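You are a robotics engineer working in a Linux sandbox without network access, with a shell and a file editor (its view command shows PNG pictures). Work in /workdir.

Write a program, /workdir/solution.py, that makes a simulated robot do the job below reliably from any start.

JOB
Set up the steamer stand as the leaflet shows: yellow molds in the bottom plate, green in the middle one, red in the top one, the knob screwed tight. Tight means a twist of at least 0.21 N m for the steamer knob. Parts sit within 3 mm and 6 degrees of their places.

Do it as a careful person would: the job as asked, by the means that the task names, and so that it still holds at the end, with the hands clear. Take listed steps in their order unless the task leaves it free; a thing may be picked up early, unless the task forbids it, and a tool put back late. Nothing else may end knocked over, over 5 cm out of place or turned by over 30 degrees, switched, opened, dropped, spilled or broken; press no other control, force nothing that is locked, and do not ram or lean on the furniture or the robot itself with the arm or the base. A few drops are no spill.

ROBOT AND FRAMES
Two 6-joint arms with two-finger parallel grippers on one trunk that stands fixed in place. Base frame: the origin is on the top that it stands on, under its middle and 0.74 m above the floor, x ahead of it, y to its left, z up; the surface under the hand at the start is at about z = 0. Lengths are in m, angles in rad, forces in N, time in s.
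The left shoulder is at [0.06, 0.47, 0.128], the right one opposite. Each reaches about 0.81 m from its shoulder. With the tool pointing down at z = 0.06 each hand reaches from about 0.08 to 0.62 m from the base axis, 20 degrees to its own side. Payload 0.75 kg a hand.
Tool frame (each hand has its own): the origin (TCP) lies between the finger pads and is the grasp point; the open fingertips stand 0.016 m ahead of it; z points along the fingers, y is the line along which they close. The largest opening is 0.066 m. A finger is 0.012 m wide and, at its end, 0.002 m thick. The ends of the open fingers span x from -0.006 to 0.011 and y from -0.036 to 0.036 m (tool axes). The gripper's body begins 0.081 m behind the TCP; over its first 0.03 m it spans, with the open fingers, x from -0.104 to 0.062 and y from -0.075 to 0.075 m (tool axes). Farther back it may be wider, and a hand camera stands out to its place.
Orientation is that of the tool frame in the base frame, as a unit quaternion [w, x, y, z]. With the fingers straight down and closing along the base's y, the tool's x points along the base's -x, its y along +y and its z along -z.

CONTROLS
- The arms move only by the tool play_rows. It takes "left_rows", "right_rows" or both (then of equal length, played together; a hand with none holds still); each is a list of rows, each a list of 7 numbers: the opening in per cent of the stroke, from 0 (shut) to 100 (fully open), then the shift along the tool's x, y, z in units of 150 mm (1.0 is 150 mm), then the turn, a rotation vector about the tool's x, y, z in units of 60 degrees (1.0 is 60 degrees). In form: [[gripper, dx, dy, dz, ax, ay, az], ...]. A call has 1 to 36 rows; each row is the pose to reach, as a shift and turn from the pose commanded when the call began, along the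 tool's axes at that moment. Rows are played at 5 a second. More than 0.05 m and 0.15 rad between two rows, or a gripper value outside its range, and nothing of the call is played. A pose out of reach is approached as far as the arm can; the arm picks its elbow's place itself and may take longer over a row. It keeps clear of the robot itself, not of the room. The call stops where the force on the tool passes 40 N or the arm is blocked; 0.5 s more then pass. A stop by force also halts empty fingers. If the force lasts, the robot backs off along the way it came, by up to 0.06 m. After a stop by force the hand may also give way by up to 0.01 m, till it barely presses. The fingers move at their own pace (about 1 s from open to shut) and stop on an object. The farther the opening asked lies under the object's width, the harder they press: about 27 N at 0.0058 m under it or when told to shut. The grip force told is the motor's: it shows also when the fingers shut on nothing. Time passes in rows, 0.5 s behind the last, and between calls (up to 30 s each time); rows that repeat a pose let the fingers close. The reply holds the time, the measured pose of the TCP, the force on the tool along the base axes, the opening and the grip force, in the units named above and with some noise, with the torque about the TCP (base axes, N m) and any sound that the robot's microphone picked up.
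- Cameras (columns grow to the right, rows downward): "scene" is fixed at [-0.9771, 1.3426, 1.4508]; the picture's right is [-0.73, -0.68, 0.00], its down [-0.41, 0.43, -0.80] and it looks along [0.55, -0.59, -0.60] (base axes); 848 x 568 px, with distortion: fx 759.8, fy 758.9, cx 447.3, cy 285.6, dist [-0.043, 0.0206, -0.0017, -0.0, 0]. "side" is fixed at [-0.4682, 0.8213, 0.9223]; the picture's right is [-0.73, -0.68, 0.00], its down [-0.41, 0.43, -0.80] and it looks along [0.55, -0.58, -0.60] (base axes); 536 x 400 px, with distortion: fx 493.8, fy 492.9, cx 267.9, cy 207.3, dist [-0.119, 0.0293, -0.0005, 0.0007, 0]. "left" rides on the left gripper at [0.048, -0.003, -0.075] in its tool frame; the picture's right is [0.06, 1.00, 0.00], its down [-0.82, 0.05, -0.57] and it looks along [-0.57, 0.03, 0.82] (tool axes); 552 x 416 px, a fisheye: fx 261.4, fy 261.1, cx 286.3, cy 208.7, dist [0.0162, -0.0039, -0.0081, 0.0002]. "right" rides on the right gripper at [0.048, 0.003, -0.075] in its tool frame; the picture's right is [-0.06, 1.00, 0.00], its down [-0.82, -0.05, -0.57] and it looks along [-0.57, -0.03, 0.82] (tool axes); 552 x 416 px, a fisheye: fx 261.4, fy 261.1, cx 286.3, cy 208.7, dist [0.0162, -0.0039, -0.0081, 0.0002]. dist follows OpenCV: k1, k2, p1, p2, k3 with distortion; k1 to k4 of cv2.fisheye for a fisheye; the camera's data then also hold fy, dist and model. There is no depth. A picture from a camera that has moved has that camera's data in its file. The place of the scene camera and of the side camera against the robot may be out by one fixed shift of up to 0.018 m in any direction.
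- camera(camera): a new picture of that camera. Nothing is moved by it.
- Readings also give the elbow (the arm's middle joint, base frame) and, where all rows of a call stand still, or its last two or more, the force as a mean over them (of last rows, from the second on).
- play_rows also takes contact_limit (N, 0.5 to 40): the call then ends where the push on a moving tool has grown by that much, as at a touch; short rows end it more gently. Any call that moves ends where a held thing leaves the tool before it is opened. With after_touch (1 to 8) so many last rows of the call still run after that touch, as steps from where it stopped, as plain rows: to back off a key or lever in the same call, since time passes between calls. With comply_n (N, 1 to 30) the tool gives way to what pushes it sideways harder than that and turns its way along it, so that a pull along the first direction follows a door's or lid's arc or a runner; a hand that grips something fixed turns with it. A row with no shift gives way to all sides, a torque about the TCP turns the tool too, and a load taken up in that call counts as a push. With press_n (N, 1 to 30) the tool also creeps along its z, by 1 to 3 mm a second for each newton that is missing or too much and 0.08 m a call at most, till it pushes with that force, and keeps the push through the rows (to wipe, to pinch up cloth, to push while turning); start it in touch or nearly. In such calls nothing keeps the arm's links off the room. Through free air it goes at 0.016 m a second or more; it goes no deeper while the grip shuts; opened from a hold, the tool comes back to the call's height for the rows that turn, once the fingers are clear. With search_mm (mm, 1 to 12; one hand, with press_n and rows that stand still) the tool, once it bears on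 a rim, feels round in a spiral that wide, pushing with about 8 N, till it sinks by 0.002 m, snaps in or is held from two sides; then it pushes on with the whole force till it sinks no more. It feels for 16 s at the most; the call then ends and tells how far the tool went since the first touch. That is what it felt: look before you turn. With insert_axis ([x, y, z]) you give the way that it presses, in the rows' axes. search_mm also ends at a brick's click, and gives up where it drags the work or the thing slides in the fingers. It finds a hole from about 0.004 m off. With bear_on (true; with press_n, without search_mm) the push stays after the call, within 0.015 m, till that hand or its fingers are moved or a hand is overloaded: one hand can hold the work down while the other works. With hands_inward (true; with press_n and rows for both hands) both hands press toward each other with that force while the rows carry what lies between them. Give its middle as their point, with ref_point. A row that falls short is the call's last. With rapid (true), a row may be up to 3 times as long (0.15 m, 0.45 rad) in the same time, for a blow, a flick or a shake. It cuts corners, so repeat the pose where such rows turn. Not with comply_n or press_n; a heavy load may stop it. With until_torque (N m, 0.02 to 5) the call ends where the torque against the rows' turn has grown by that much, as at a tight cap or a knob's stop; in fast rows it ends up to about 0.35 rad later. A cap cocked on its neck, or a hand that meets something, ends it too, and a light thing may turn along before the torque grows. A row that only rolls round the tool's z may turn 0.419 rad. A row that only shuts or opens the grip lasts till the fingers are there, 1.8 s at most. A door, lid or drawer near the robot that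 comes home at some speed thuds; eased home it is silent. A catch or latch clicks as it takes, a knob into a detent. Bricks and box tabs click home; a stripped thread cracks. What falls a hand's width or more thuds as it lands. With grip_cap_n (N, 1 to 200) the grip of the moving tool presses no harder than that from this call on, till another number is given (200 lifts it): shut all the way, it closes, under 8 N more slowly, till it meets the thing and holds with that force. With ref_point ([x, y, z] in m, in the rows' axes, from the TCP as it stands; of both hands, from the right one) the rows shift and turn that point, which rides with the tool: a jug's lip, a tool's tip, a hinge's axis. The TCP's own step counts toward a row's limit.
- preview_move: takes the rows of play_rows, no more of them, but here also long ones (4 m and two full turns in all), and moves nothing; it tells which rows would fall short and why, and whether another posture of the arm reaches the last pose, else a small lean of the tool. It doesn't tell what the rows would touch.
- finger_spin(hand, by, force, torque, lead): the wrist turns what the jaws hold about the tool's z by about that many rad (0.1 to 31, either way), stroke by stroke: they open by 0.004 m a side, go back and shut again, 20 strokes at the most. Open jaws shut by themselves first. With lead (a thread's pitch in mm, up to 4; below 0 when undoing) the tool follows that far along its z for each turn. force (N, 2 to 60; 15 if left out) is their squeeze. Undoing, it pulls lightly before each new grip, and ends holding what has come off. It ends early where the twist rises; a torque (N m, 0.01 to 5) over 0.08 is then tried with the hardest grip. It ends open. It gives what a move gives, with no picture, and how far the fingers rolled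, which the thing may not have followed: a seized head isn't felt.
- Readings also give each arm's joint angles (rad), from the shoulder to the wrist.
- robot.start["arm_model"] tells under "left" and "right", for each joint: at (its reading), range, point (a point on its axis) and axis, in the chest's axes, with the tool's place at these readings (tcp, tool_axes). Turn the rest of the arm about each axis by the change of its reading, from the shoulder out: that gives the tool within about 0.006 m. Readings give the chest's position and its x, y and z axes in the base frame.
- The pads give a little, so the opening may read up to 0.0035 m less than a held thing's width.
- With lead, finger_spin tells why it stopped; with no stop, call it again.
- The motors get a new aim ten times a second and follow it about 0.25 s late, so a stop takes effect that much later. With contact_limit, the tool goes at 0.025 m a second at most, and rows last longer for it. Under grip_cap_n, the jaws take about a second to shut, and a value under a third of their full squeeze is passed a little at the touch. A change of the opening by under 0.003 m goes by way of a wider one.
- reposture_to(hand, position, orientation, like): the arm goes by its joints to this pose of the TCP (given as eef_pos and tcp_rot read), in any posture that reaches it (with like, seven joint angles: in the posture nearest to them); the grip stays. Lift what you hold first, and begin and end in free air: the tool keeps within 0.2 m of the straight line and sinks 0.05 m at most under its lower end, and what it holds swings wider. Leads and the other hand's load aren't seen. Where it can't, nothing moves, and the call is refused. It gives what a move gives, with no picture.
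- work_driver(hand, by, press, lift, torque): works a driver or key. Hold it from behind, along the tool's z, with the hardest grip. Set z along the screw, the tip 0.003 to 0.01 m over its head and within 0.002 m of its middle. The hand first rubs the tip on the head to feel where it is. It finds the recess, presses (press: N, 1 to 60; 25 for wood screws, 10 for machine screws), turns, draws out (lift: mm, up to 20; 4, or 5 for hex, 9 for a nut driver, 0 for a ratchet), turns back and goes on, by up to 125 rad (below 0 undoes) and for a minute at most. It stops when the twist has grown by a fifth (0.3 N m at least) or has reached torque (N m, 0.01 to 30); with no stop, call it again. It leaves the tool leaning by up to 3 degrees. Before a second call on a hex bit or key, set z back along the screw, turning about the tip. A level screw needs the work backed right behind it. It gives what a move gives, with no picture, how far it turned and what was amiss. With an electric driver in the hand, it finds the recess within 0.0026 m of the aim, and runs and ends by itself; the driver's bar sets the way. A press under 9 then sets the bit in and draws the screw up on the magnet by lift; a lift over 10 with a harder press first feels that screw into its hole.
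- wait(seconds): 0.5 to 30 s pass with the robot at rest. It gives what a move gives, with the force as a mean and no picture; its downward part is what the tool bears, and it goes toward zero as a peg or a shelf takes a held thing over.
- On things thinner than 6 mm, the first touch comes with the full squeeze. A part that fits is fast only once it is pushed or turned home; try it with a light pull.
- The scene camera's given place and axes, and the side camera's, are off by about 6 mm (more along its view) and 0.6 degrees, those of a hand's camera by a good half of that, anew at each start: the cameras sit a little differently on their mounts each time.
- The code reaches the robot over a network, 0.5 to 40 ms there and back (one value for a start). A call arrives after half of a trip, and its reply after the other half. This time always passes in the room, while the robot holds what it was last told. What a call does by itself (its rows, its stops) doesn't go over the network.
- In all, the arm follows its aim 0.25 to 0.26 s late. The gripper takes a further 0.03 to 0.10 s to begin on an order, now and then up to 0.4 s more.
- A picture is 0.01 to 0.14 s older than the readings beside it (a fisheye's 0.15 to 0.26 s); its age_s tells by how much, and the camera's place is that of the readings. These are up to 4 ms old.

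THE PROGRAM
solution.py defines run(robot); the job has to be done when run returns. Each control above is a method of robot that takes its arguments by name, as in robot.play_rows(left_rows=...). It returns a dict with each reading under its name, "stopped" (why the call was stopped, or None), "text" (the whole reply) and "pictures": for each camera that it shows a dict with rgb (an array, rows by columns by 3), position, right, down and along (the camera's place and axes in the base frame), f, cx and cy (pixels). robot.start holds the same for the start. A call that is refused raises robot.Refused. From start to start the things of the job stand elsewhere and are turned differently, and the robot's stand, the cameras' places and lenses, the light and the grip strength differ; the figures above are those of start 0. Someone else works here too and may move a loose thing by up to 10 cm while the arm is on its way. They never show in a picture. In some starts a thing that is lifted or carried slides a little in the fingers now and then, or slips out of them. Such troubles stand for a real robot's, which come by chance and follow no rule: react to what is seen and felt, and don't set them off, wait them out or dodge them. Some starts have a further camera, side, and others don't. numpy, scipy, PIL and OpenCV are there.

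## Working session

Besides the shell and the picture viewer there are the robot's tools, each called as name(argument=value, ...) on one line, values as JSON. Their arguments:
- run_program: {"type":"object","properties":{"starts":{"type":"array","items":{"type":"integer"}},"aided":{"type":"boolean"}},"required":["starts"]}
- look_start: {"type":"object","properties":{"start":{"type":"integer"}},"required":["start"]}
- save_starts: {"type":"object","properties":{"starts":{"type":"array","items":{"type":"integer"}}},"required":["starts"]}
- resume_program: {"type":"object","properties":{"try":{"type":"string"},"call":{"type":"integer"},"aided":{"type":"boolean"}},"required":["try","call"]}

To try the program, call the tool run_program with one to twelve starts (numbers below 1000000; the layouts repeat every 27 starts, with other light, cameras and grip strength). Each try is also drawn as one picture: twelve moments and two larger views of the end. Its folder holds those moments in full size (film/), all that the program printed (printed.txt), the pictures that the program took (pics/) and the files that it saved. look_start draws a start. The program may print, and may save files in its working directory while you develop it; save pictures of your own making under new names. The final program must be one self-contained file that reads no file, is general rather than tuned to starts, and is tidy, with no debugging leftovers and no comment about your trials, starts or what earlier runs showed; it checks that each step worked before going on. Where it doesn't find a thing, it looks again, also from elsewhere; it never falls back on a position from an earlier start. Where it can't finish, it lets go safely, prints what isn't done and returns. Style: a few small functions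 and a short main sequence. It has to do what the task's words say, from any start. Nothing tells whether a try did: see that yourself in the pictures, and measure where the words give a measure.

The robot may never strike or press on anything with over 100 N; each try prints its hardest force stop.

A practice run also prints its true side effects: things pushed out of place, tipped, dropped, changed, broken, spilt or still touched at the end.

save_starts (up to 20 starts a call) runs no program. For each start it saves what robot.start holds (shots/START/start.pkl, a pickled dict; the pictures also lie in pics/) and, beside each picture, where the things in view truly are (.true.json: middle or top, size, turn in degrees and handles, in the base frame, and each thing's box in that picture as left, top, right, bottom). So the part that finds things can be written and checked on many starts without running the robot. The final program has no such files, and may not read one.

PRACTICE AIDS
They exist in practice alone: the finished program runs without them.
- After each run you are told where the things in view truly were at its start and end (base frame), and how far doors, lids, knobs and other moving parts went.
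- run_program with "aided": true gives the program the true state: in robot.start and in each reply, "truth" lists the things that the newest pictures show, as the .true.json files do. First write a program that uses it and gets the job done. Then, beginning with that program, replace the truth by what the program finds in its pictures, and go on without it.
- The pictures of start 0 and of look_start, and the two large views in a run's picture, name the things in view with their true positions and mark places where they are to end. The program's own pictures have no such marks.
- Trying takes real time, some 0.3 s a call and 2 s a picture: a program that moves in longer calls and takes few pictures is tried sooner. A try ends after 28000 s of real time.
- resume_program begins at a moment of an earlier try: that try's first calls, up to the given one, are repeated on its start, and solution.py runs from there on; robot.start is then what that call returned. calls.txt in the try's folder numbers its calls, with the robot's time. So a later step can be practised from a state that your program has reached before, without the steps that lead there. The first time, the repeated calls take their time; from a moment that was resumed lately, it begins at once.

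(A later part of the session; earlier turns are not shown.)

run_program(starts=[7], aided=true)

```text
start 7: the program ran to its end; ended at 59 s after 57 calls; force stops 0; side effects: none; picture: runs/006_start7/film.png
truly, at the start (base frame, m): steamer foot middle [0.197, -0.049, 0.091], turned 129.0 degrees; steamer plate middle [0.276, 0.344, 0.033], turned -90.0 degrees; batter mold middle [0.2, -0.196, 0.014], turned -90.0 degrees; batter mold middle [0.34, -0.344, 0.024], turned -90.0 degrees; batter mold middle [0.41, -0.277, 0.024], turned -90.0 degrees; steamer plate middle [0.276, 0.196, 0.033], turned -90.0 degrees; batter mold middle [0.206, -0.273, 0.018], turned -19.0 degrees; batter mold middle [0.34, -0.21, 0.024], turned -90.0 degrees; batter mold middle [0.41, -0.344, 0.024], turned -90.0 degrees; steamer plate middle [0.406, 0.27, 0.033], turned -30.0 degrees; batter mold middle [0.27, -0.344, 0.024], turned -90.0 degrees; batter mold middle [0.34, -0.277, 0.024], turned -90.0 degrees; batter mold middle [0.41, -0.21, 0.024], turned -90.0 degrees; steamer knob middle [0.34, -0.415, 0.028], turned -90.0 degrees; steamer mold board middle [0.34, -0.31, 0.005], turned -90.0 degrees; steamer stand leaflet middle [0.606, 0.004, 0.133], turned -90.0 degrees
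truly, at the end (base frame, m): steamer foot middle [0.197, -0.049, 0.091], turned 129.0 degrees; steamer plate middle [0.276, 0.344, 0.033], turned -90.0 degrees; batter mold middle [0.2, -0.196, 0.014], turned -90.0 degrees; batter mold middle [0.34, -0.344, 0.024], turned -90.0 degrees; batter mold middle [0.41, -0.277, 0.024], turned -90.0 degrees; steamer plate middle [0.276, 0.196, 0.033], turned -90.0 degrees; batter mold middle [0.206, -0.273, 0.018], turned -19.0 degrees; batter mold middle [0.34, -0.21, 0.024], turned -90.0 degrees; batter mold middle [0.41, -0.344, 0.024], turned -90.0 degrees; steamer plate middle [0.406, 0.27, 0.033], turned -30.0 degrees; batter mold middle [0.27, -0.344, 0.024], turned -90.0 degrees; batter mold middle [0.34, -0.277, 0.024], turned -90.0 degrees; batter mold middle [0.41, -0.21, 0.024], turned -90.0 degrees; steamer knob middle [0.354, 0.116, 0.018], turned -39.0 degrees; steamer plate board middle [0.34, 0.27, 0.005], turned -90.0 degrees; steamer mold board middle [0.34, -0.31, 0.005], turned -90.0 degrees
29.0, 0), ('knob', [0.354, 0.116, 0.018], -39.0, 95)]
   ['t: 48.7', 'fingers rolled: 0.0', 'strokes: 0', 'stopped: the jaws are shut, and hold nothing'] the jaws are shut, and hold nothing [0.2013, -0.0736, 0.1999] [0.3, -0.3, 0.9] [0.06, 0.02, 0.04] 0.0 24.6 -0.949
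   TRUE [('foot', [0.197, -0.049, 0.091], 129.0, 0), ('knob', [0.354, 0.116, 0.018], -39.0, 95)]
   TRUE [('foot', [0.197, -0.049, 0.091], 129.0, 0), ('knob', [0.354, 0.116, 0.018], -39.0, 95)]
   ['t: 50.8', 'fingers rolled: 0.0', 'strokes: 0', 'stopped: the jaws are shut, and hold nothing'] the jaws are shut, and hold nothing [0.2013, -0.0737, 0.1997] [-0.3, 0.1, 1.3] [0.05, -0.01, 0.01] 0.0 24.6 -0.949
   TRUE [('foot', [0.197, -0.049, 0.091], 129.0, 0), ('knob', [0.354, 0.116, 0.018], -39.0, 95)]
   TRUE [('foot', [0.197, -0.049, 0.091], 129.0, 0), ('knob', [0.354, 0.116, 0.018], -39.0, 95)]
   ['t: 52.8', 'fingers rolled: 0.0', 'strokes: 0', 'stopped: the jaws are shut, and hold nothing'] the jaws are shut, and hold nothing [0.2012, -0.0736, 0.1995] [-0.2, 0.3, 0.8] [0.07, 0.0, 0.0] 0.0 24.8 -0.949
   TRUE [('foot', [0.197, -0.049, 0.091], 129.0, 0), ('knob', [0.354, 0.116, 0.018], -39.0, 95)]
   TRUE [('foot', [0.197, -0.049, 0.091], 129.0, 0), ('knob', [0.354, 0.116, 0.018], -39.0, 95)]
   ['t: 54.9', 'fingers rolled: 0.0', 'strokes: 0', 'stopped: the jaws are shut, and hold nothing'] the jaws are shut, and hold nothing [0.2012, -0.0737, 0.1993] [0.1, -0.6, 0.1] [0.06, 0.02, 0.02] 0.0 25.0 -0.949
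   TRUE [('foot', [0.197, -0.049, 0.091], 129.0, 0), ('knob', [0.354, 0.116, 0.018], -39.0, 95)]
   TRUE [('foot', [0.197, -0.049, 0.091], 129.0, 0), ('knob', [0.354, 0.116, 0.018], -39.0, 95)]
   ['t: 56.9', 'fingers rolled: 0.0', 'strokes: 0', 'stopped: the jaws are shut, and hold nothing'] the jaws are shut, and hold nothing [0.2011, -0.0737, 0.1991] [-0.9, -0.5, 1.4] [0.03, 0.02, 0.03] 0.0 25.1 -0.949
   TRUE [('foot', [0.197, -0.049, 0.091], 129.0, 0), ('knob', [0.354, 0.116, 0.018], -39.0, 95)]
   TRUE [('foot', [0.197, -0.049, 0.091], 129.0, 0), ('knob', [0.354, 0.116, 0.018], -39.0, 95)]
   ['t: 58.9', 'fingers rolled: 0.0', 'strokes: 0', 'stopped: the jaws are shut, and hold nothing'] the jaws are shut, and hold nothing [0.2012, -0.074, 0.199] [0.4, -0.5, 1.4] [0.06, 0.02, 0.02] 0.0 24.5 -0.949
   TRUE [('foot', [0.197, -0.049, 0.091], 129.0, 0), ('knob', [0.354, 0.116, 0.018], -39.0, 95)]
   TRUE [('foot', [0.197, -0.049, 0.091], 129.0, 0), ('knob', [0.354, 0.116, 0.018], -39.0, 95)]
```

```bash
cd /workdir; ls; ls src dev runs; cat src/a_geometry.py src/b_view.py
```

```text
dev
pics
runs
shots
solution.py
src
start0
dev:
col.py
exp1.py
exp2.py
exp3.py
exphead.py
geo1.py
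geo2.py
geo3.py
geo4.py
kin.py
lay.png
lay.py
lib.py
obs.pkl
obs2.pkl
t1.py
util.py
v.png
v2.png
vis0.py

runs:
003_start0
004_start0
004_start27
004_start54
005_start12
006_start7

src:
a_geometry.py
b_view.py
c_models.py
d_arm.py
"""Assemble the steamer stand: plate, three molds, three times over, then the knob."""
from itertools import product

import cv2
import numpy as np
from scipy.spatial.transform import Rotation

DEG = np.pi / 180
inv, norm = np.linalg.inv, np.linalg.norm


class Trouble(Exception):
    """A step did not come out as it should."""


# ---------------------------------------------------------------- poses (4 x 4 matrices)

def pose(shift=(0, 0, 0), turn=(0, 0, 0)):
    """Pose(s) from a shift and a rotation vector."""
    shift, turn = np.broadcast_arrays(np.asarray(shift, float), np.asarray(turn, float))
    T = np.zeros(shift.shape[:-1] + (4, 4))
    T[..., :3, :3] = Rotation.from_rotvec(np.array(turn)).as_matrix()
    T[..., :3, 3], T[..., 3, 3] = shift, 1
    return T


def about_z(angle):
    return pose(turn=np.multiply.outer(angle, (0, 0, 1)))


def about_y(angle):
    return pose(turn=np.multiply.outer(angle, (0, 1, 0)))


def up(height):
    return pose((0, 0, height))


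def place(T):
    return T[..., :3, 3]


def turn_of(T):
    return Rotation.from_matrix(T[..., :3, :3]).as_rotvec()


def heading(T):
    """How far T is turned about the vertical, by its y axis."""
    return np.arctan2(-T[0, 1], T[1, 1])


def tilt(T):
    return np.arccos(np.clip(T[2, 2], -1, 1))


def upright(T):
    """T with its z axis made vertical by the least turn."""
    axis = np.cross(T[:3, 2], (0, 0, 1))
    return pose(place(T), axis * tilt(T) / max(norm(axis), 1e-9)) @ pose(turn=turn_of(T))


def apply(T, points):
    return points @ np.swapaxes(T[..., :3, :3], -1, -2) + T[..., None, :3, 3]


def wrap(angle, period=2 * np.pi):
    return (angle + period / 2) % period - period / 2


def gap(A, B):
    """Level distance between two poses."""
    return norm(A[:2, 3] - B[:2, 3])


def grid(*axes):
    return np.array(list(product(*axes)), float)


# ---------------------------------------------------------------- pictures

class View:
    """A hand camera's picture with the camera's pose; fits outlines of parts to its edges."""

    def __init__(self, picture, camera):
        self.lens, self.camera = picture, camera
        self.rgb = cv2.GaussianBlur(picture["rgb"].astype(np.float32), (0, 0), 0.7)
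        tone = 16 * np.sqrt(self.rgb + 15)
        self.gx, self.gy = cv2.Scharr(tone, -1, 1, 0) / 32, cv2.Scharr(tone, -1, 0, 1) / 32
        v, u = np.indices(self.rgb.shape[:2])
        self.open = (np.hypot(u - picture["cx"], v - picture["cy"]) < 1.05 * picture["f"]).astype(np.uint8)

    def project(self, points):
        x, y, z = np.moveaxis((points - place(self.camera)) @ self.camera[:3, :3], -1, 0)
        r = np.hypot(x, y) + 1e-12
        angle = np.arctan2(r, z)
        scale = angle * np.polyval([*self.lens["dist"][::-1], 1], angle ** 2) / r
        return np.stack([self.lens["cx"] + self.lens["f"] * scale * x,
                         self.lens["cy"] + self.lens["fy"] * scale * y], -1)

    def point_at(self, pixel, height):
        """Where the line of sight through a pixel meets a height."""
        lens = self.lens
        K = np.array([[lens["f"], 0, lens["cx"]], [0, lens["fy"], lens["cy"]], [0, 0, 1]])
        flat = cv2.fisheye.undistortPoints(np.array([[pixel]], float), K, np.array(lens["dist"], float))
        ray = self.camera[:3, :3] @ np.append(flat, 1)
        return place(self.camera) + ray * (height - self.camera[2, 3]) / min(ray[2], -1e-3)

    def hide(self, corners):
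        """Leave out what lies behind a polygon in space."""
        edge = np.concatenate(np.linspace(corners, np.roll(corners, -1, 0), 12, axis=1))
        pixels = np.rint(self.project(edge)).astype(np.int32)
        cv2.fillPoly(self.open, [pixels], 0)
        cv2.polylines(self.open, [pixels], True, 0, 5)

    @staticmethod
    def sample(image, pixels):
        return np.concatenate([cv2.remap(image, pixels[i:i + 30000].astype(np.float32), None, cv2.INTER_LINEAR)
                               for i in range(0, len(pixels), 30000)])

    def outline(self, model, T):
        return model(place(inv(T) @ self.camera))

    def trace(self, outline, T):
        """Pixels and unit normals of an outline at the pose(s) T."""
        pixels = self.project(apply(T, outline[:, :3]))
        along = self.project(apply(T, outline[:, :3] + 1e-4 * outline[:, 3:])) - pixels
        return pixels, along[..., ::-1] * (1, -1) / norm(along, axis=-1, keepdims=True)

    def match(self, outline, poses, blur):
        """How well an outline follows the picture's edges at each of many poses."""
        field = ((self.gx + 1j * self.gy) ** 2).sum(2)
        field *= self.open / (abs(field) + 20)
        field = cv2.GaussianBlur(np.dstack([field.real, field.imag]), (0, 0), blur)
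        pixels, n = self.trace(outline, poses)
        found = self.sample(field, pixels)
        return (found[..., 0] * (n[..., 0] ** 2 - n[..., 1] ** 2) + found[..., 1] * 2 * n.prod(-1)).mean(1)

    def best(self, model, poses, blur=1.5):
        return poses[self.match(self.outline(model, poses[len(poses) // 2]), poses, blur).argmax()]

    def edges(self, pixels, normals, reach):
        """Signed distance along each normal to the likeliest edge, and whether there is one."""
        steps = np.arange(-reach - 1, reach + 1.01, 0.5)
        line = pixels[:, None] + steps[:, None] * normals[:, None]
        gx, gy = self.sample(self.gx, line), self.sample(self.gy, line)
        nx, ny = normals[:, None, :1], normals[:, None, 1:]
        across = cv2.GaussianBlur(norm(gx * nx + gy * ny, axis=2), (5, 1), 1)
        along = norm(gx * ny - gy * nx, axis=2)[:, 1:-1]
        before, here, after = across[:, :-2], across[:, 1:-1], across[:, 2:]
        peak = (here >= before) & (here > after) & (here > 2 * along) & (here > 2.5)
        pick = np.arange(len(here)), (peak * np.sqrt(here) * np.exp(-(steps[1:-1] / reach) ** 2)).argmax(1)
        fine = 0.25 * (before - after) / np.minimum(before - 2 * here + after, -1e-6)
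        return (steps[1:-1] + fine)[pick], peak.any(1)

    def fit(self, model, T, shift=0.01, turn=0.1, reaches=(6, 4, 3, 2, 2)):
        """Refine a pose that is known to about shift and turn (own axes). Also gives the share of
        the outline in sight that lies on edges."""
        prior = 1 / np.r_[np.broadcast_to(shift, 3), np.broadcast_to(turn, 3)] ** 2
        x, nudges = np.zeros(6), 1e-6 * np.eye(6)
        for reach in reaches:
            now = T @ pose(x[:3], x[3:])
            outline = self.outline(model, now)
            pixels, normals = self.trace(outline, now)
            seen = self.sample(self.open, pixels[None])[0] > 0
            miss, found = self.edges(pixels, normals, reach)
            moved = self.project(apply(T @ pose(*np.hsplit(x + nudges, 2)), outline[:, :3]))
            J = ((moved - pixels) * normals).sum(2).T / 1e-6
            for scale in reach * np.array([1, 0.5, 0.25, 0.25, 0.25]):
                weight = (seen & found) / (1 + (miss / scale) ** 2) / (reach / 2) ** 2
                step = np.linalg.solve((J.T * weight) @ J + np.diag(prior), J.T @ (weight * miss) - prior * x)
                x, miss = x + step, miss - J @ step
        support = (seen & found & (abs(miss) < 0.8)).sum() / max(seen.sum(), 0.5 * len(seen))
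        return T @ pose(x[:3], x[3:]), support
```

```bash
cd /workdir; cat src/c_models.py src/d_arm.py
```

```text
# ---------------------------------------------------------------- outlines
# An outline is an array of points and directions along a part's edges, as seen from the eye.

FINGER = np.array([[16.8, 19.5, -25], [8.5, 2.2, 16], [8.5, 0, 16], [-1.3, 0, 16], [-16.1, 4.1, -25],
                   [-32, 8, -70], [30, 8, -85], [42, 45, -60], [33, 30, -42], [19, 24, -36]]) / 1000


def ring(radius, z, count, centre=(0, 0)):
    a = np.arange(count) * 2 * np.pi / count
    c, s = np.cos(a), np.sin(a)
    return np.c_[centre[0] + radius * c, centre[1] + radius * s, np.full(count, z), -s, c, 0 * a]


def line(start, end, count):
    way = np.subtract(end, start)
    return np.c_[start + np.linspace(0.1, 0.9, count)[:, None] * way, np.tile(way / norm(way), (count, 1))]


def flanks(radius, low, high, eye, count):
    """The two sides of a cylinder."""
    toward, half = np.arctan2(eye[1], eye[0]), np.arccos(min(1, radius / norm(eye[:2])))
    sides = [radius * np.array([np.cos(a), np.sin(a)]) for a in (toward - half, toward + half)]
    return np.vstack([line((*side, low), (*side, high), count) for side in sides])


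def facing(circle, eye):
    """Which points of a ring lie on the side toward the eye."""
    return (np.cross(circle[:, 3:], (0, 0, 1)) * (eye - circle[:, :3])).sum(1) > 0


def crossing(outline, eye, z):
    """Distance from the axis at which each point's line of sight passes the height z."""
    way = eye - outline[:, :3]
    return norm(outline[:, :2] + way[:, :2] * ((z - outline[:, 2]) / way[:, 2])[:, None], axis=1)


def finger_corners(opening):
    return [(FINGER + (0, opening / 2, 0)) * (1, side, 1) for side in (1, -1)]


def finger_outline(opening):
    return np.vstack([line(c[i], c[i + 1], count) for c in finger_corners(opening)
                      for i, count in ((0, 25), (2, 8), (3, 25))])


def plate_outline(eye):
    """Origin in the middle of the upper face, x toward one of the large holes."""
    parts = [ring(0.066, 0, 90)]
    for way in about_z(np.array([0, 120, 240]) * DEG)[:, :2, 0]:
        parts += [ring(0.0191, 0, 36, 0.04 * way)] + [ring(0.0025, 0, 8, -r * way) for r in (0.028, 0.042, 0.056)]
    face = np.vstack(parts)
    past_hub = np.min([crossing(face, eye, z) for z in np.linspace(0, 0.042, 12)], 0) > 0.01
    return np.vstack([face[past_hub], ring(0.0041, 0.042, 20)])


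def foot_outline(eye):
    """Origin under the middle of the disc."""
    collar = np.vstack([ring(0.0096, z, 24) for z in (0.005, 0.03)])
    thread, tip = ring(0.0038, 0.161, 16), ring(0.0027, 0.181, 16)
    return np.vstack([ring(0.058, 0.004, 72), flanks(0.0096, 0.005, 0.03, eye, 6), collar[facing(collar, eye)],
                      flanks(0.0039, 0.03, 0.19, eye, 36), thread[facing(thread, eye)], tip[~facing(tip, eye)]])


def lobes(radius, z):
    a = np.linspace(0, 2 * np.pi, 65)[:, None]
    edge = np.c_[(radius + 0.0008 * np.cos(8 * a)) * np.c_[np.cos(a), np.sin(a)], np.full(65, z)]
    way = np.diff(edge, axis=0)
    return np.c_[edge[:-1] + way / 2, way / norm(way, axis=1, keepdims=True)]


def knob_outline(eye):
    """Origin in the middle of the top, x toward one of the eight lobes."""
    stem = ring(0.008, -0.035, 24)
    stem = np.vstack([stem[facing(stem, eye)], flanks(0.008, -0.035, -0.015, eye, 6)])
    return np.vstack([lobes(0.0152, -0.003), stem[crossing(stem, eye, -0.015) > 0.017]])


# ---------------------------------------------------------------- arms

UPPER_ARM, FOREARM, HAND, ELBOW_BEND = 0.30585, 0.3, 0.19974, 0.196
JOINT_LOW = np.array([-3.0, -1.6, 0.33, -2.0, 0.25, -3.0])
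JOINT_HIGH = np.array([3.0, 1.2, 2.95, 2.0, 2.15, 3.0])
SAG = np.array([0, 12, 10, 0, 1, 0]) / 1000            # rad by which the joints rest past their command
FRICTION = np.array([4.5, 8.5, 8.5, 3.5, 3, 5]) / 1000  # rad by which they trail it
STROKE = 0.066
PAD = np.array([0.004, 0, 0.010])                       # middle of the pads, tool axes


def grip_pose(side, lean):
    """Tool pose with the pads at the origin, the camera toward the bearing `side`, and the hand
    leaning away from that side by `lean`."""
    return about_z(np.add(side, np.pi)) @ about_y(np.add(lean, np.pi)) @ pose(-PAD)


def hand_balls(opening):
    """Balls (x, y, z, radius) that fill the hand, tool axes."""
    finger = [(1, 1, 13, 3), (7, 1, 13, 3), (-3, 5, 0, 4), (8, 5, 0, 4), (-5, 8, -12, 6), (8, 8, -12, 6),
              (-8, 12, -26, 8), (9, 12, -26, 8), *product((-14, 3, 20), [17], (-46, -66), [12])]
    fingers = [(np.array(finger) + (0, 500 * opening, 0, 0)) * (1, side, 1, 1) for side in (1, -1)]
    rail = grid((-14, 14), range(-60, 61, 20), [-97], [16])
    cameras = [*product([46], [0], (-82, -100), [16]), *product((-88, -65, -42), (-10, 10), [-120], [20])]
    return np.vstack([*fingers, rail, cameras, grid([0], [0], (-135, -170, -205), [36])]) / 1000


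def clearance(balls, poses, posts):
    """Least distance from balls, at each of the poses, to upright cylinders (x, y, radius, bottom, top)."""
    points = apply(poses, balls[:, :3])[..., None, :]
    aside = norm(points[..., :2] - posts[:, :2], axis=-1) - posts[:, 2]
    above = np.maximum(posts[:, 3] - points[..., 2], points[..., 2] - posts[:, 4])
    distance = np.hypot(aside.clip(0), above.clip(0)) + np.maximum(aside, above).clip(max=0)
    return (distance.min(-1) - balls[:, 3]).min(-1)


def between(start, end, shares, laps=0):
    """Poses on the straight way between two, turning about the vertical with so many extra laps."""
    swing = wrap(heading(end) - heading(start)) + 2 * np.pi * laps
    rest = turn_of(about_z(-swing) @ end @ inv(start))
    shift = place(start) + np.outer(shares, place(end) - place(start))
    return pose(shift) @ about_z(swing * shares) @ pose(turn=np.outer(shares, rest)) @ pose(turn=turn_of(start))


class Arm:
    """One arm, steered so that the joints' sag and friction are made up for."""

    def __init__(self, robot, name):
        self.robot, self.name = robot, name
        self.shoulder = np.add(robot.start["chest position"], robot.start["arm_model"][name]["point"][1])
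        self.read(robot.start)
        self.given_mount = self.mount = inv(self.tool) @ self.given_camera(robot.start["pictures"][name])
        self.command, self.grip, self.sag = self.tool, STROKE, SAG.copy()
        self.adrift = True                              # the commanded pose is known only roughly

    @staticmethod
    def given_camera(picture):
        return pose(picture["position"], turn_of(np.array([picture[k] for k in ("right", "down", "along")]).T))

    def read(self, reply):
        turn = Rotation.from_quat(np.roll(reply[self.name + "_tcp_rot"], -1)).as_rotvec()
        self.tool = pose(reply[self.name + "_eef_pos"], turn)
        self.opening, self.reply = reply[self.name + "_opening"], reply

    def forward(self, q):
        q = q.T
        elbow = pose(self.shoulder) @ about_z(q[0]) @ about_y(q[1] + ELBOW_BEND) @ up(UPPER_ARM)
        wrist = elbow @ about_y(q[2] - ELBOW_BEND) @ up(FOREARM)
        return wrist @ about_z(q[3]) @ about_y(q[4]) @ about_z(q[5]) @ up(HAND)

    def joints(self, T):
        x, y, z = (place(T @ up(-HAND)) - self.shoulder).T
        span = np.sqrt(x * x + y * y + z * z)
        bend = np.arccos(np.clip((span ** 2 - UPPER_ARM ** 2 - FOREARM ** 2) / (2 * UPPER_ARM * FOREARM), -1, 1))
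        raised = np.arccos(z / span) - np.arctan2(FOREARM * np.sin(bend), UPPER_ARM + FOREARM * np.cos(bend))
        W = (inv(about_z(np.arctan2(y, x)) @ about_y(raised + bend)) @ T).T
        return np.array([np.arctan2(y, x), raised - ELBOW_BEND, bend + ELBOW_BEND, np.arctan2(W[2, 1], W[2, 0]),
                         np.arccos(W[2, 2].clip(-1, 1)), np.arctan2(W[1, 2], -W[0, 2])]).T

    def slack(self, T):
        """How far the nearest joint is from its limit at the pose(s)."""
        q = self.joints(T)
        return np.minimum(q - JOINT_LOW, JOINT_HIGH - q).min(-1)

    def play(self, commands, **options):
        for i in range(0, len(commands), 36):
            steps = inv(self.command) @ commands[i:i + 36]
            rows = np.c_[np.full(len(steps), 100 * self.grip / STROKE).clip(0, 100),
                         place(steps) / 0.15, turn_of(steps) / (60 * DEG)]
            self.read(self.robot.play_rows(**{self.name + "_rows": rows.tolist()}, **options))
            self.command = commands[i:i + 36][-1]
            if self.reply["stopped"]:
                self.command, self.adrift = self.forward(self.joints(self.tool) - self.sag), True
                raise Trouble(f"the {self.name} arm stopped: {self.reply['stopped']}")

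    def anchor(self):
        """In free air: command the present pose outright, so that it is known again."""
        turn = np.roll(Rotation.from_rotvec(turn_of(self.command)).as_quat(), 1)
        self.read(self.robot.reposture_to(hand=self.name, position=place(self.command).tolist(),
                                          orientation=turn.tolist()))
        self.adrift, self.sag = False, SAG.copy()

    def follow(self, poses, **options):
        q = self.joints(np.concatenate([[self.tool], poses]))
        way = np.tanh(np.diff(q, axis=0) * len(poses) / 0.002)
        commands = np.vstack([self.joints(self.command), q[1:] - self.sag + FRICTION * way])
        self.play(self.forward(np.vstack([commands[:2].mean(0), commands[1:], commands[-1]])), **options)

    def path(self, start, end, step, laps=0):
        swing = abs(wrap(heading(end) - heading(start)) + 2 * np.pi * laps)
        count = max(norm(place(end) - place(start)) / step, (swing + norm(end[:3, 2] - start[:3, 2])) / 0.12)
        return between(start, end, np.linspace(0, 1, int(count) + 2)[1:], laps)

    def move(self, goal, step=0.008, **options):
        self.follow(self.path(self.tool, goal, step), **options)

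    def settle(self, goal, within=0.001, step=0.008):
        """Move in free air, and correct until the readings agree."""
        for _ in range(5):
            self.move(goal, step)
            self.sag += 0.3 * (self.joints(self.tool) - self.joints(goal)).clip(-0.01, 0.01)
            if norm(place(goal) - place(self.tool)) < within:
                return

    def set_grip(self, opening, **options):
        self.grip = opening
        self.play(np.array([self.command] * 2), **options)

    def picture(self):
        return self.robot.camera(camera=self.name)["pictures"][self.name]

    def look(self):
        view = View(self.picture(), self.tool @ self.mount)
        for corners in finger_corners(self.opening):
            view.hide(apply(self.tool, corners))
        return view

    def calibrate(self):
        """Find where the camera truly sits, from the fingertips in its picture."""
        view, outline = View(self.picture(), self.given_mount), finger_outline(self.opening)
        rough = view.best(lambda eye: outline, pose(grid(range(-8, 9), range(-8, 9), range(-16, 17, 2)) / 1000))
        fingers, support = view.fit(lambda eye: outline, rough, 0.005, 0.004, (4, 3, 2, 2))
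        self.mount = inv(fingers) @ self.given_mount
        return support > 0.7
```

```bash
cd /workdir; cat dev/exp3.py; cat dev/lib.py dev/util.py dev/lay.py dev/col.py; head -c 5000 runs/006_start7/printed.txt; ls runs/006_start7 runs/006_start7/pics
```

```text
import pickle
def brief(r,h):
    keep=[l for l in r['text'].split('\n') if not l.startswith(('left','right','chest'))]
    print('  ',keep,r['stopped'],*[r[h+k] for k in('_eef_pos','_force','_moment','_opening','_grip_force')],r[h+'_joint angles'][-1])
def tr(robot,cam='right'):
    r=robot.camera(camera=cam); T=r['truth']
    print('   TRUE',[(t['name'][-4:],t['centre'],t['yaw'],t['tilt']) for t in T if t['name'][-4:] in('foot','knob')]); return T
def run(robot):
    L,R=Arm(robot,'left'),Arm(robot,'right')
    T0={t['name']:np.array(t['centre']) for t in robot.start['truth']}
    for a in (L,R): a.move(up(.03)@a.tool); a.anchor(); print(a.calibrate())
    F=pose((*T0['steamer foot'][:2],0))
    L.move(F@pose((-.02,.13,.2))@grip_pose(100*DEG,-45*DEG),.03)
    K=pose((*T0['steamer knob'][:2],.045))
    R.settle(K@up(.04)@grip_pose(-130*DEG,0),step=.03)
    v=R.look(); K=v.best(knob_outline,K@pose(*np.hsplit(grid(*[np.arange(-8,9,1)/1000]*2,[0],[0],[0],np.arange(0,45,5)*DEG),2))); K,s=v.fit(knob_outline,K,(.005,.005,.002),(.02,.02,.2),(3,2,2)); print(K.round(4),s)
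    h=heading(K)+22.5*DEG; side=-130*DEG+wrap(h+130*DEG,45*DEG)
    R.settle(pose(place(K))@up(-.011)@grip_pose(side,0)); R.set_grip(0); brief(R.reply,'right')
    R.move(up(.2)@R.tool,.02)
    R.settle(F@pose((0,-.04,.225))@grip_pose(-60*DEG,0),step=.02)
    v=R.look(); K=R.tool@inv(grip_pose(22.5*DEG,0))@up(.011); K,s=v.fit(knob_outline,K,.005,.1); held=inv(R.tool)@K; print('held',held.round(4),s)
    F=v.best(foot_outline,F@pose(*np.hsplit(grid(*[np.arange(-12,13,2)/1000]*2,[0],*[np.arange(-3,3.1,.75)*DEG]*2,[0]),2))); F,s=v.fit(foot_outline,F); print(F.round(4),s)
    goal=F@up(.216+.004)@about_z(heading(K)-heading(F))@inv(held)
    R.settle(goal,.0005); tr(robot); tr(robot,'left')
    for k in range(1,5):
        R.move(up(-.003*k)@goal,.002); brief(R.reply,'right'); tr(robot,'left')
    R.set_grip(.045); tr(robot); tr(robot,'left')
    for k in range(7):
        r=robot.finger_spin(hand='right',by=6.28,lead=1.25,torque=.25); brief(r,'right'); tr(robot); tr(robot,'left')
import glob,pickle,json,os
for _f in sorted(glob.glob('/workdir/src/[a-y]_*.py')): exec(compile(open(_f).read(),_f,'exec'))
from util import pics,crop,sheet,campose,tool as read_tool,joints as read_joints
np.set_printoptions(linewidth=200,suppress=True,precision=4)
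MOUNT0={'left':pose((.048,-.0029,-.0749),(-.4898,-.462,1.4593)),'right':pose((.048,.0029,-.0749),(-.4687,-.4984,1.5749))}
def calib(p,h,o=.066):
    v=View(p,MOUNT0[h]); m=lambda eye:finger_outline(o)
    T=v.best(m,pose(grid(range(-7,8),range(-7,8),range(-14,15,2))/1000))
    T,s=v.fit(m,T,.005,.004,(4,3,2,2)); return inv(T)@MOUNT0[h],s
def mkview(p,h,mount,o=.066):
    t=campose(p)@inv(MOUNT0[h]); v=View(p,t@mount); v.tool=t
    for c in finger_corners(o): v.hide(apply(t,c))
    return v
def canvas(v,k=2,g=.8,mask=False):
    im=(255*(v.lens['rgb'][...,::-1]/255.)**g).astype(np.uint8)
    if mask: im[...,0][v.open==0]=150
    return cv2.resize(im,None,fx=k,fy=k,interpolation=cv2.INTER_CUBIC)
def draw(im,v,model,T,col=(255,0,255)):
    k=im.shape[1]/v.rgb.shape[1]
    for u in v.project(apply(T,v.outline(model,T)[:,:3])): cv2.circle(im,tuple(np.rint(((u+.5)*k-.5)*16).astype(int).tolist()),14,col,-1,cv2.LINE_AA,4)
    return im
def cut(im,v,P,w,h=None):
    k=im.shape[1]/v.rgb.shape[1]; return cv2.getRectSubPix(im,(w,h or w),tuple((v.project(np.array(P))*k).round().tolist()))
def fmt(T): return f'{(place(T)*1000).round(1)} t{(T[:2,2]/DEG).round(1)} h{heading(T)/DEG:.1f}'
def runviews(run):
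    st=pickle.load(open(f'/workdir/runs/{run}/log.pkl','rb'))[0]
    M={h:calib(st['pictures'][h],h)[0] for h in MOUNT0}
    return [mkview(p,p['hand'],M[p['hand']],p['r'][p['hand']+'_opening']) for p in pics(run)]
from kin import *
import pickle,json,glob
np.set_printoptions(linewidth=200,suppress=True,precision=4)
def pics(run):
    st,L=pickle.load(open(f'/workdir/runs/{run}/log.pkl','rb'))
    out=[]
    for i,e in enumerate(L):
        if e[0]=='pic':
            p=dict(e[3]['pictures'][e[1]]); p['hand']=e[1]; p['r']=L[i-1][3]; p['qc']=e[2]; out.append(p)
    return out
def crop(rgb,cx,cy,w,h,k):
    im=cv2.getRectSubPix(np.ascontiguousarray(rgb[...,::-1]),(w,h),(cx-.5,cy-.5))
    return cv2.resize(im,None,fx=k,fy=k,interpolation=cv2.INTER_CUBIC)
def sheet(ims,n,name='v.png',k=1):
    ims=list(ims)
    while len(ims)%n: ims.append(ims[0]*0)
    im=np.vstack([np.hstack(ims[i:i+n]) for i in range(0,len(ims),n)])
    if k!=1: im=cv2.resize(im,None,fx=k,fy=k,interpolation=cv2.INTER_AREA if k<1 else cv2.INTER_CUBIC)
    cv2.imwrite('/workdir/dev/'+name,im)
import json,glob,pickle,numpy as np,cv2
def truth(s):
    T={}
    for f in glob.glob(f'/workdir/shots/{s}/pics/*.true.json'):
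        for t in json.load(open(f))['things']: T[(t['name'],tuple(t['centre']))]=t
    return list(T.values())
if __name__=='__main__':
  tiles=[]
  for s in range(27):
    im=np.full((230,400,3),255,np.uint8); k=340
    P=lambda x,y:(int(200-y*k),int(228-x*k))
    out=[]
    for t in sorted(truth(s),key=lambda t:-t['size'][0]):
        c=t['centre']; n=t['name']
        if 'board' in n or 'leaf' in n:
            a=np.radians(t['yaw']);R=np.array([[np.cos(a),-np.sin(a)],[np.sin(a),np.cos(a)]])
            pts=[P(*(np.array(c[:2])+R@np.array([i*t['size'][0],j*t['size'][1]])/2)) for i,j in((1,1),(1,-1),(-1,-1),(-1,1))]
            cv2.polylines(im,[np.array(pts)],True,(0,120,200))
        else:
            col=(0,0,255) if t['tilt']>2 else {'batter mold':(0,150,0),'steamer foot':(255,0,0)}.get(n,(0,0,0))
            cv2.circle(im,P(*c[:2]),int(t['size'][0]/2*k),col,1,cv2.LINE_AA)
            if t['tilt']>0: out.append((n[-5:],t['tilt'],c[2]))
    cv2.putText(im,str(s),(2,20),0,.7,(0,0,0));cv2.rectangle(im,(0,0),(399,229),(0,0,0))
    tiles.append(im);print(s,out)
  tiles.append(tiles[0]*0)
  cv2.imwrite('/workdir/dev/lay.png',np.vstack([np.hstack(tiles[i*4:i*4+4]) for i in range(7)]))
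from lib import *
def balanced(rgb):
    hsv=cv2.cvtColor(rgb/255,cv2.COLOR_RGB2HSV); grey=(hsv[...,1]<.3)&(hsv[...,2]>.25)&(hsv[...,2]<.97)
    w=np.median(rgb[grey]/rgb[grey].mean(1,keepdims=True),0); return rgb/w,w
ims=[];sc=[]
for s in (1,4,5,7,9,10,11,14,15,24,26,32):
    st=pickle.load(open(f'../shots/{s}/start.pkl','rb')); p=st['pictures']['right']
    rgb=cv2.GaussianBlur(p['rgb'].astype(np.float32),(0,0),.7); b,w=balanced(rgb)
    hsv=cv2.cvtColor((b/255).astype(np.float32),cv2.COLOR_RGB2HSV)[:220,90:470]
    H=np.histogram2d(hsv[...,1][hsv[...,2]>.2],hsv[...,0][hsv[...,2]>.2],(110,90),((0,1),(15,60)))[0]
    H=cv2.resize(np.clip(np.log1p(H)*50,0,255).astype(np.uint8),(180,220))[::-1]; H=cv2.cvtColor(H,cv2.COLOR_GRAY2BGR)
    for a in(30,40,50): H[:,(a-15)*4]=(0,0,160)
    for a in (44,88): H[a]=(0,120,0)
    ims.append(np.hstack([p['rgb'][:220,90:470,::-1],H]))
sheet(ims,3)
True
True
[[ 0.9155 -0.4023 -0.0058  0.3388]
 [ 0.4022  0.9154 -0.0128 -0.4125]
 [ 0.0105  0.0094  0.9999  0.0474]
 [ 0.      0.      0.      1.    ]] 0.921875
   ['t: 17.8'] None [0.3425, -0.4094, 0.0457] [3.0, -0.6, 3.7] [-0.04, 0.08, 0.08] 0.0312 33.2 -0.59
held [[ 0.9306  0.3655 -0.0175  0.0065]
 [ 0.365  -0.9306 -0.0293 -0.    ]
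 [-0.027   0.0209 -0.9994 -0.0016]
 [ 0.      0.      0.      1.    ]] 0.8048780487804879
[[ 0.9969  0.0078  0.0779  0.1876]
 [ 0.0041  0.9885 -0.1508 -0.0455]
 [-0.0781  0.1507  0.9855 -0.0034]
 [ 0.      0.      0.      1.    ]] 0.3177083333333333
   TRUE [('foot', [0.197, -0.049, 0.091], 129.0, 0), ('knob', [0.205, -0.075, 0.193], -16.0, 10)]
   TRUE [('foot', [0.197, -0.049, 0.091], 129.0, 0), ('knob', [0.205, -0.075, 0.193], -16.0, 10)]
   ['t: 37.4'] None [0.2016, -0.0729, 0.2116] [-0.6, 0.9, 1.8] [-0.07, 0.09, 0.0] 0.0312 33.2 -0.944
   TRUE [('foot', [0.197, -0.049, 0.091], 129.0, 0), ('knob', [0.205, -0.075, 0.19], -16.0, 10)]
   ['t: 38.9'] None [0.2014, -0.0734, 0.2086] [0.1, 0.2, 2.2] [-0.06, 0.07, -0.04] 0.0312 33.1 -0.944
   TRUE [('foot', [0.197, -0.049, 0.091], 129.0, 0), ('knob', [0.205, -0.075, 0.187], -16.0, 10)]
   ['t: 40.4'] None [0.2017, -0.073, 0.204] [0.0, -0.4, 2.5] [-0.06, 0.02, -0.05] 0.0312 32.5 -0.944
   TRUE [('foot', [0.197, -0.049, 0.091], 129.0, 0), ('knob', [0.205, -0.075, 0.183], -16.0, 10)]
   ['t: 41.7'] None [0.2015, -0.0733, 0.2011] [0.9, 1.8, 2.3] [-0.07, 0.03, -0.04] 0.0312 33.2 -0.946
   TRUE [('foot', [0.197, -0.049, 0.091], 129.0, 0), ('knob', [0.205, -0.075, 0.18], -16.0, 10)]
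   TRUE [('foot', [0.197, -0.049, 0.091], 129.0, 0), ('knob', [0.341, 0.127, 0.024], -57.0, 71)]
   TRUE [('foot', [0.197, -0.049, 0.091], 129.0, 0), ('knob', [0.341, 0.126, 0.024], -57.0, 71)]
   ['t: 46.7', 'fingers rolled: 0.0', 'strokes: 0', 'stopped: the jaws are shut, and hold nothing'] the jaws are shut, and hold nothing [0.2014, -0.0735, 0.2002] [0.0, -0.9, 0.5] [0.06, 0.02, 0.01] 0.0 24.9 -0.949
   TRUE [('foot', [0.197, -0.049, 0.091], 129.0, 0), ('knob', [0.354, 0.116, 0.018], -39.0, 95)]
   TRUE [('foot', [0.197, -0.049, 0.091], 129.0, 0), ('knob', [0.354, 0.116, 0.018], -39.0, 95)]
   ['t: 48.7', 'fingers rolled: 0.0', 'strokes: 0', 'stopped: the jaws are shut, and hold nothing'] the jaws are shut, and hold nothing [0.2013, -0.0736, 0.1999] [0.3, -0.3, 0.9] [0.06, 0.02, 0.04] 0.0 24.6 -0.949
   TRUE [('foot', [0.197, -0.049, 0.091], 129.0, 0), ('knob', [0.354, 0.116, 0.018], -39.0, 95)]
   TRUE [('foot', [0.197, -0.049, 0.091], 129.0, 0), ('knob', [0.354, 0.116, 0.018], -39.0, 95)]
   ['t: 50.8', 'fingers rolled: 0.0', 'strokes: 0', 'stopped: the jaws are shut, and hold nothing'] the jaws are shut, and hold nothing [0.2013, -0.0737, 0.1997] [-0.3, 0.1, 1.3] [0.05, -0.01, 0.01] 0.0 24.6 -0.949
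   TRUE [('foot', [0.197, -0.049, 0.091], 129.0, 0), ('knob', [0.354, 0.116, 0.018], -39.0, 95)]
   TRUE [('foot', [0.197, -0.049, 0.091], 129.0, 0), ('knob', [0.354, 0.116, 0.018], -39.0, 95)]
   ['t: 52.8', 'fingers rolled: 0.0', 'strokes: 0', 'stopped: the jaws are shut, and hold nothing'] the jaws are shut, and hold nothing [0.2012, -0.0736, 0.1995] [-0.2, 0.3, 0.8] [0.07, 0.0, 0.0] 0.0 24.8 -0.949
   TRUE [('foot', [0.197, -0.049, 0.091], 129.0, 0), ('knob', [0.354, 0.116, 0.018], -39.0, 95)]
   TRUE [('foot', [0.197, -0.049, 0.091], 129.0, 0), ('knob', [0.354, 0.116, 0.018], -39.0, 95)]
   ['t: 54.9', 'fingers rolled: 0.0', 'strokes: 0', 'stopped: the jaws are shut, and hold nothing'] the jaws are shut, and hold nothing [0.2012, -0.0737, 0.1993] [0.1, -0.6, 0.1] [0.06, 0.02, 0.02] 0.0 25.0 -0.949
   TRUE [('foot', [0.197, -0.049, 0.091], 129.0, 0), ('knob', [0.354, 0.116, 0.018], -39.0, 95)]
   TRUE [('foot', [0.197, -0.049, 0.091], 129.0, 0), ('knob', [0.354, 0.116, 0.018], -39.0, 95)]
   ['t: 56.9', 'fingers rolled: 0.0', 'strokes: 0', 'stopped: the jaws are shut, and hold nothing'] the jaws are shut, and hold nothing [0.2011, -0.0737, 0.1991] [-0.9, -0.5, 1.4] [0.03, 0.02, 0.03] 0.0 25.1 -0.949
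   TRUE [('foot', [0.197, -0.049, 0.091], 129.0, 0), ('knob', [0.354, 0.116, 0.018], -39.0, 95)]
   TRUE [('foot', [0.197, -0.049, 0.091], 129.0, 0), ('knob', [0.354, 0.116, 0.018], -39.0, 95)]
   ['t: 58.9', 'fingers rolled: 0.0', 'strokes: 0', 'stopped: the jaws are shut, and hold nothing'] the jaws are shut, and hold nothing [0.2012, -0.074, 0.199] [0.4, -0.5, 1.4] [0.06, 0.02, 0.02] 0.0 24.5 -0.949
   TRUE [('foot', [0.197, -0.049, 0.091], 129.0, 0), ('knob', [0.354, 0.116, 0.018], -39.0, 95)]
   TRUE [('foot', [0.197, -0.049, 0.091], 129.0, 0), ('knob', [0.354, 0.116, 0.018], -39.0, 95)]
runs/006_start7:
calls.txt
film
film.png
pics
printed.txt
solution.py

runs/006_start7/pics:
000_left.json
000_left.png
000_right.json
000_right.png
000_scene.json
000_scene.png
000_side.json
000_side.png
003_left.json
003_left.png
007_right.json
007_right.png
012_right.json
012_right.png
022_right.json
022_right.png
029_right.json
029_right.png
030_left.json
030_left.png
033_left.json
033_left.png
035_left.json
035_left.png
037_left.json
037_left.png
039_left.json
039_left.png
042_right.json
042_right.png
043_left.json
043_left.png
045_right.json
045_right.png
046_left.json
046_left.png
049_right.json
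049_right.png
050_left.json
050_left.png
052_right.json
052_right.png
053_left.json
053_left.png
055_right.json
055_right.png
056_left.json
056_left.png
059_right.json
059_right.png
060_left.json
060_left.png
062_right.json
062_right.png
063_left.json
063_left.png
065_right.json
065_right.png
066_left.json
066_left.png
```

```bash
cd /workdir; python3 -c "
import cv2,numpy as np
d='runs/006_start7/pics/'
ims=[cv2.imread(d+n+'.png') for n in('012_right','022_right','030_left','039_left')]
cv2.imwrite('dev/v.png',np.vstack([np.hstack(ims[:2]),np.hstack(ims[2:])]))"
```

```text
(no output)
```

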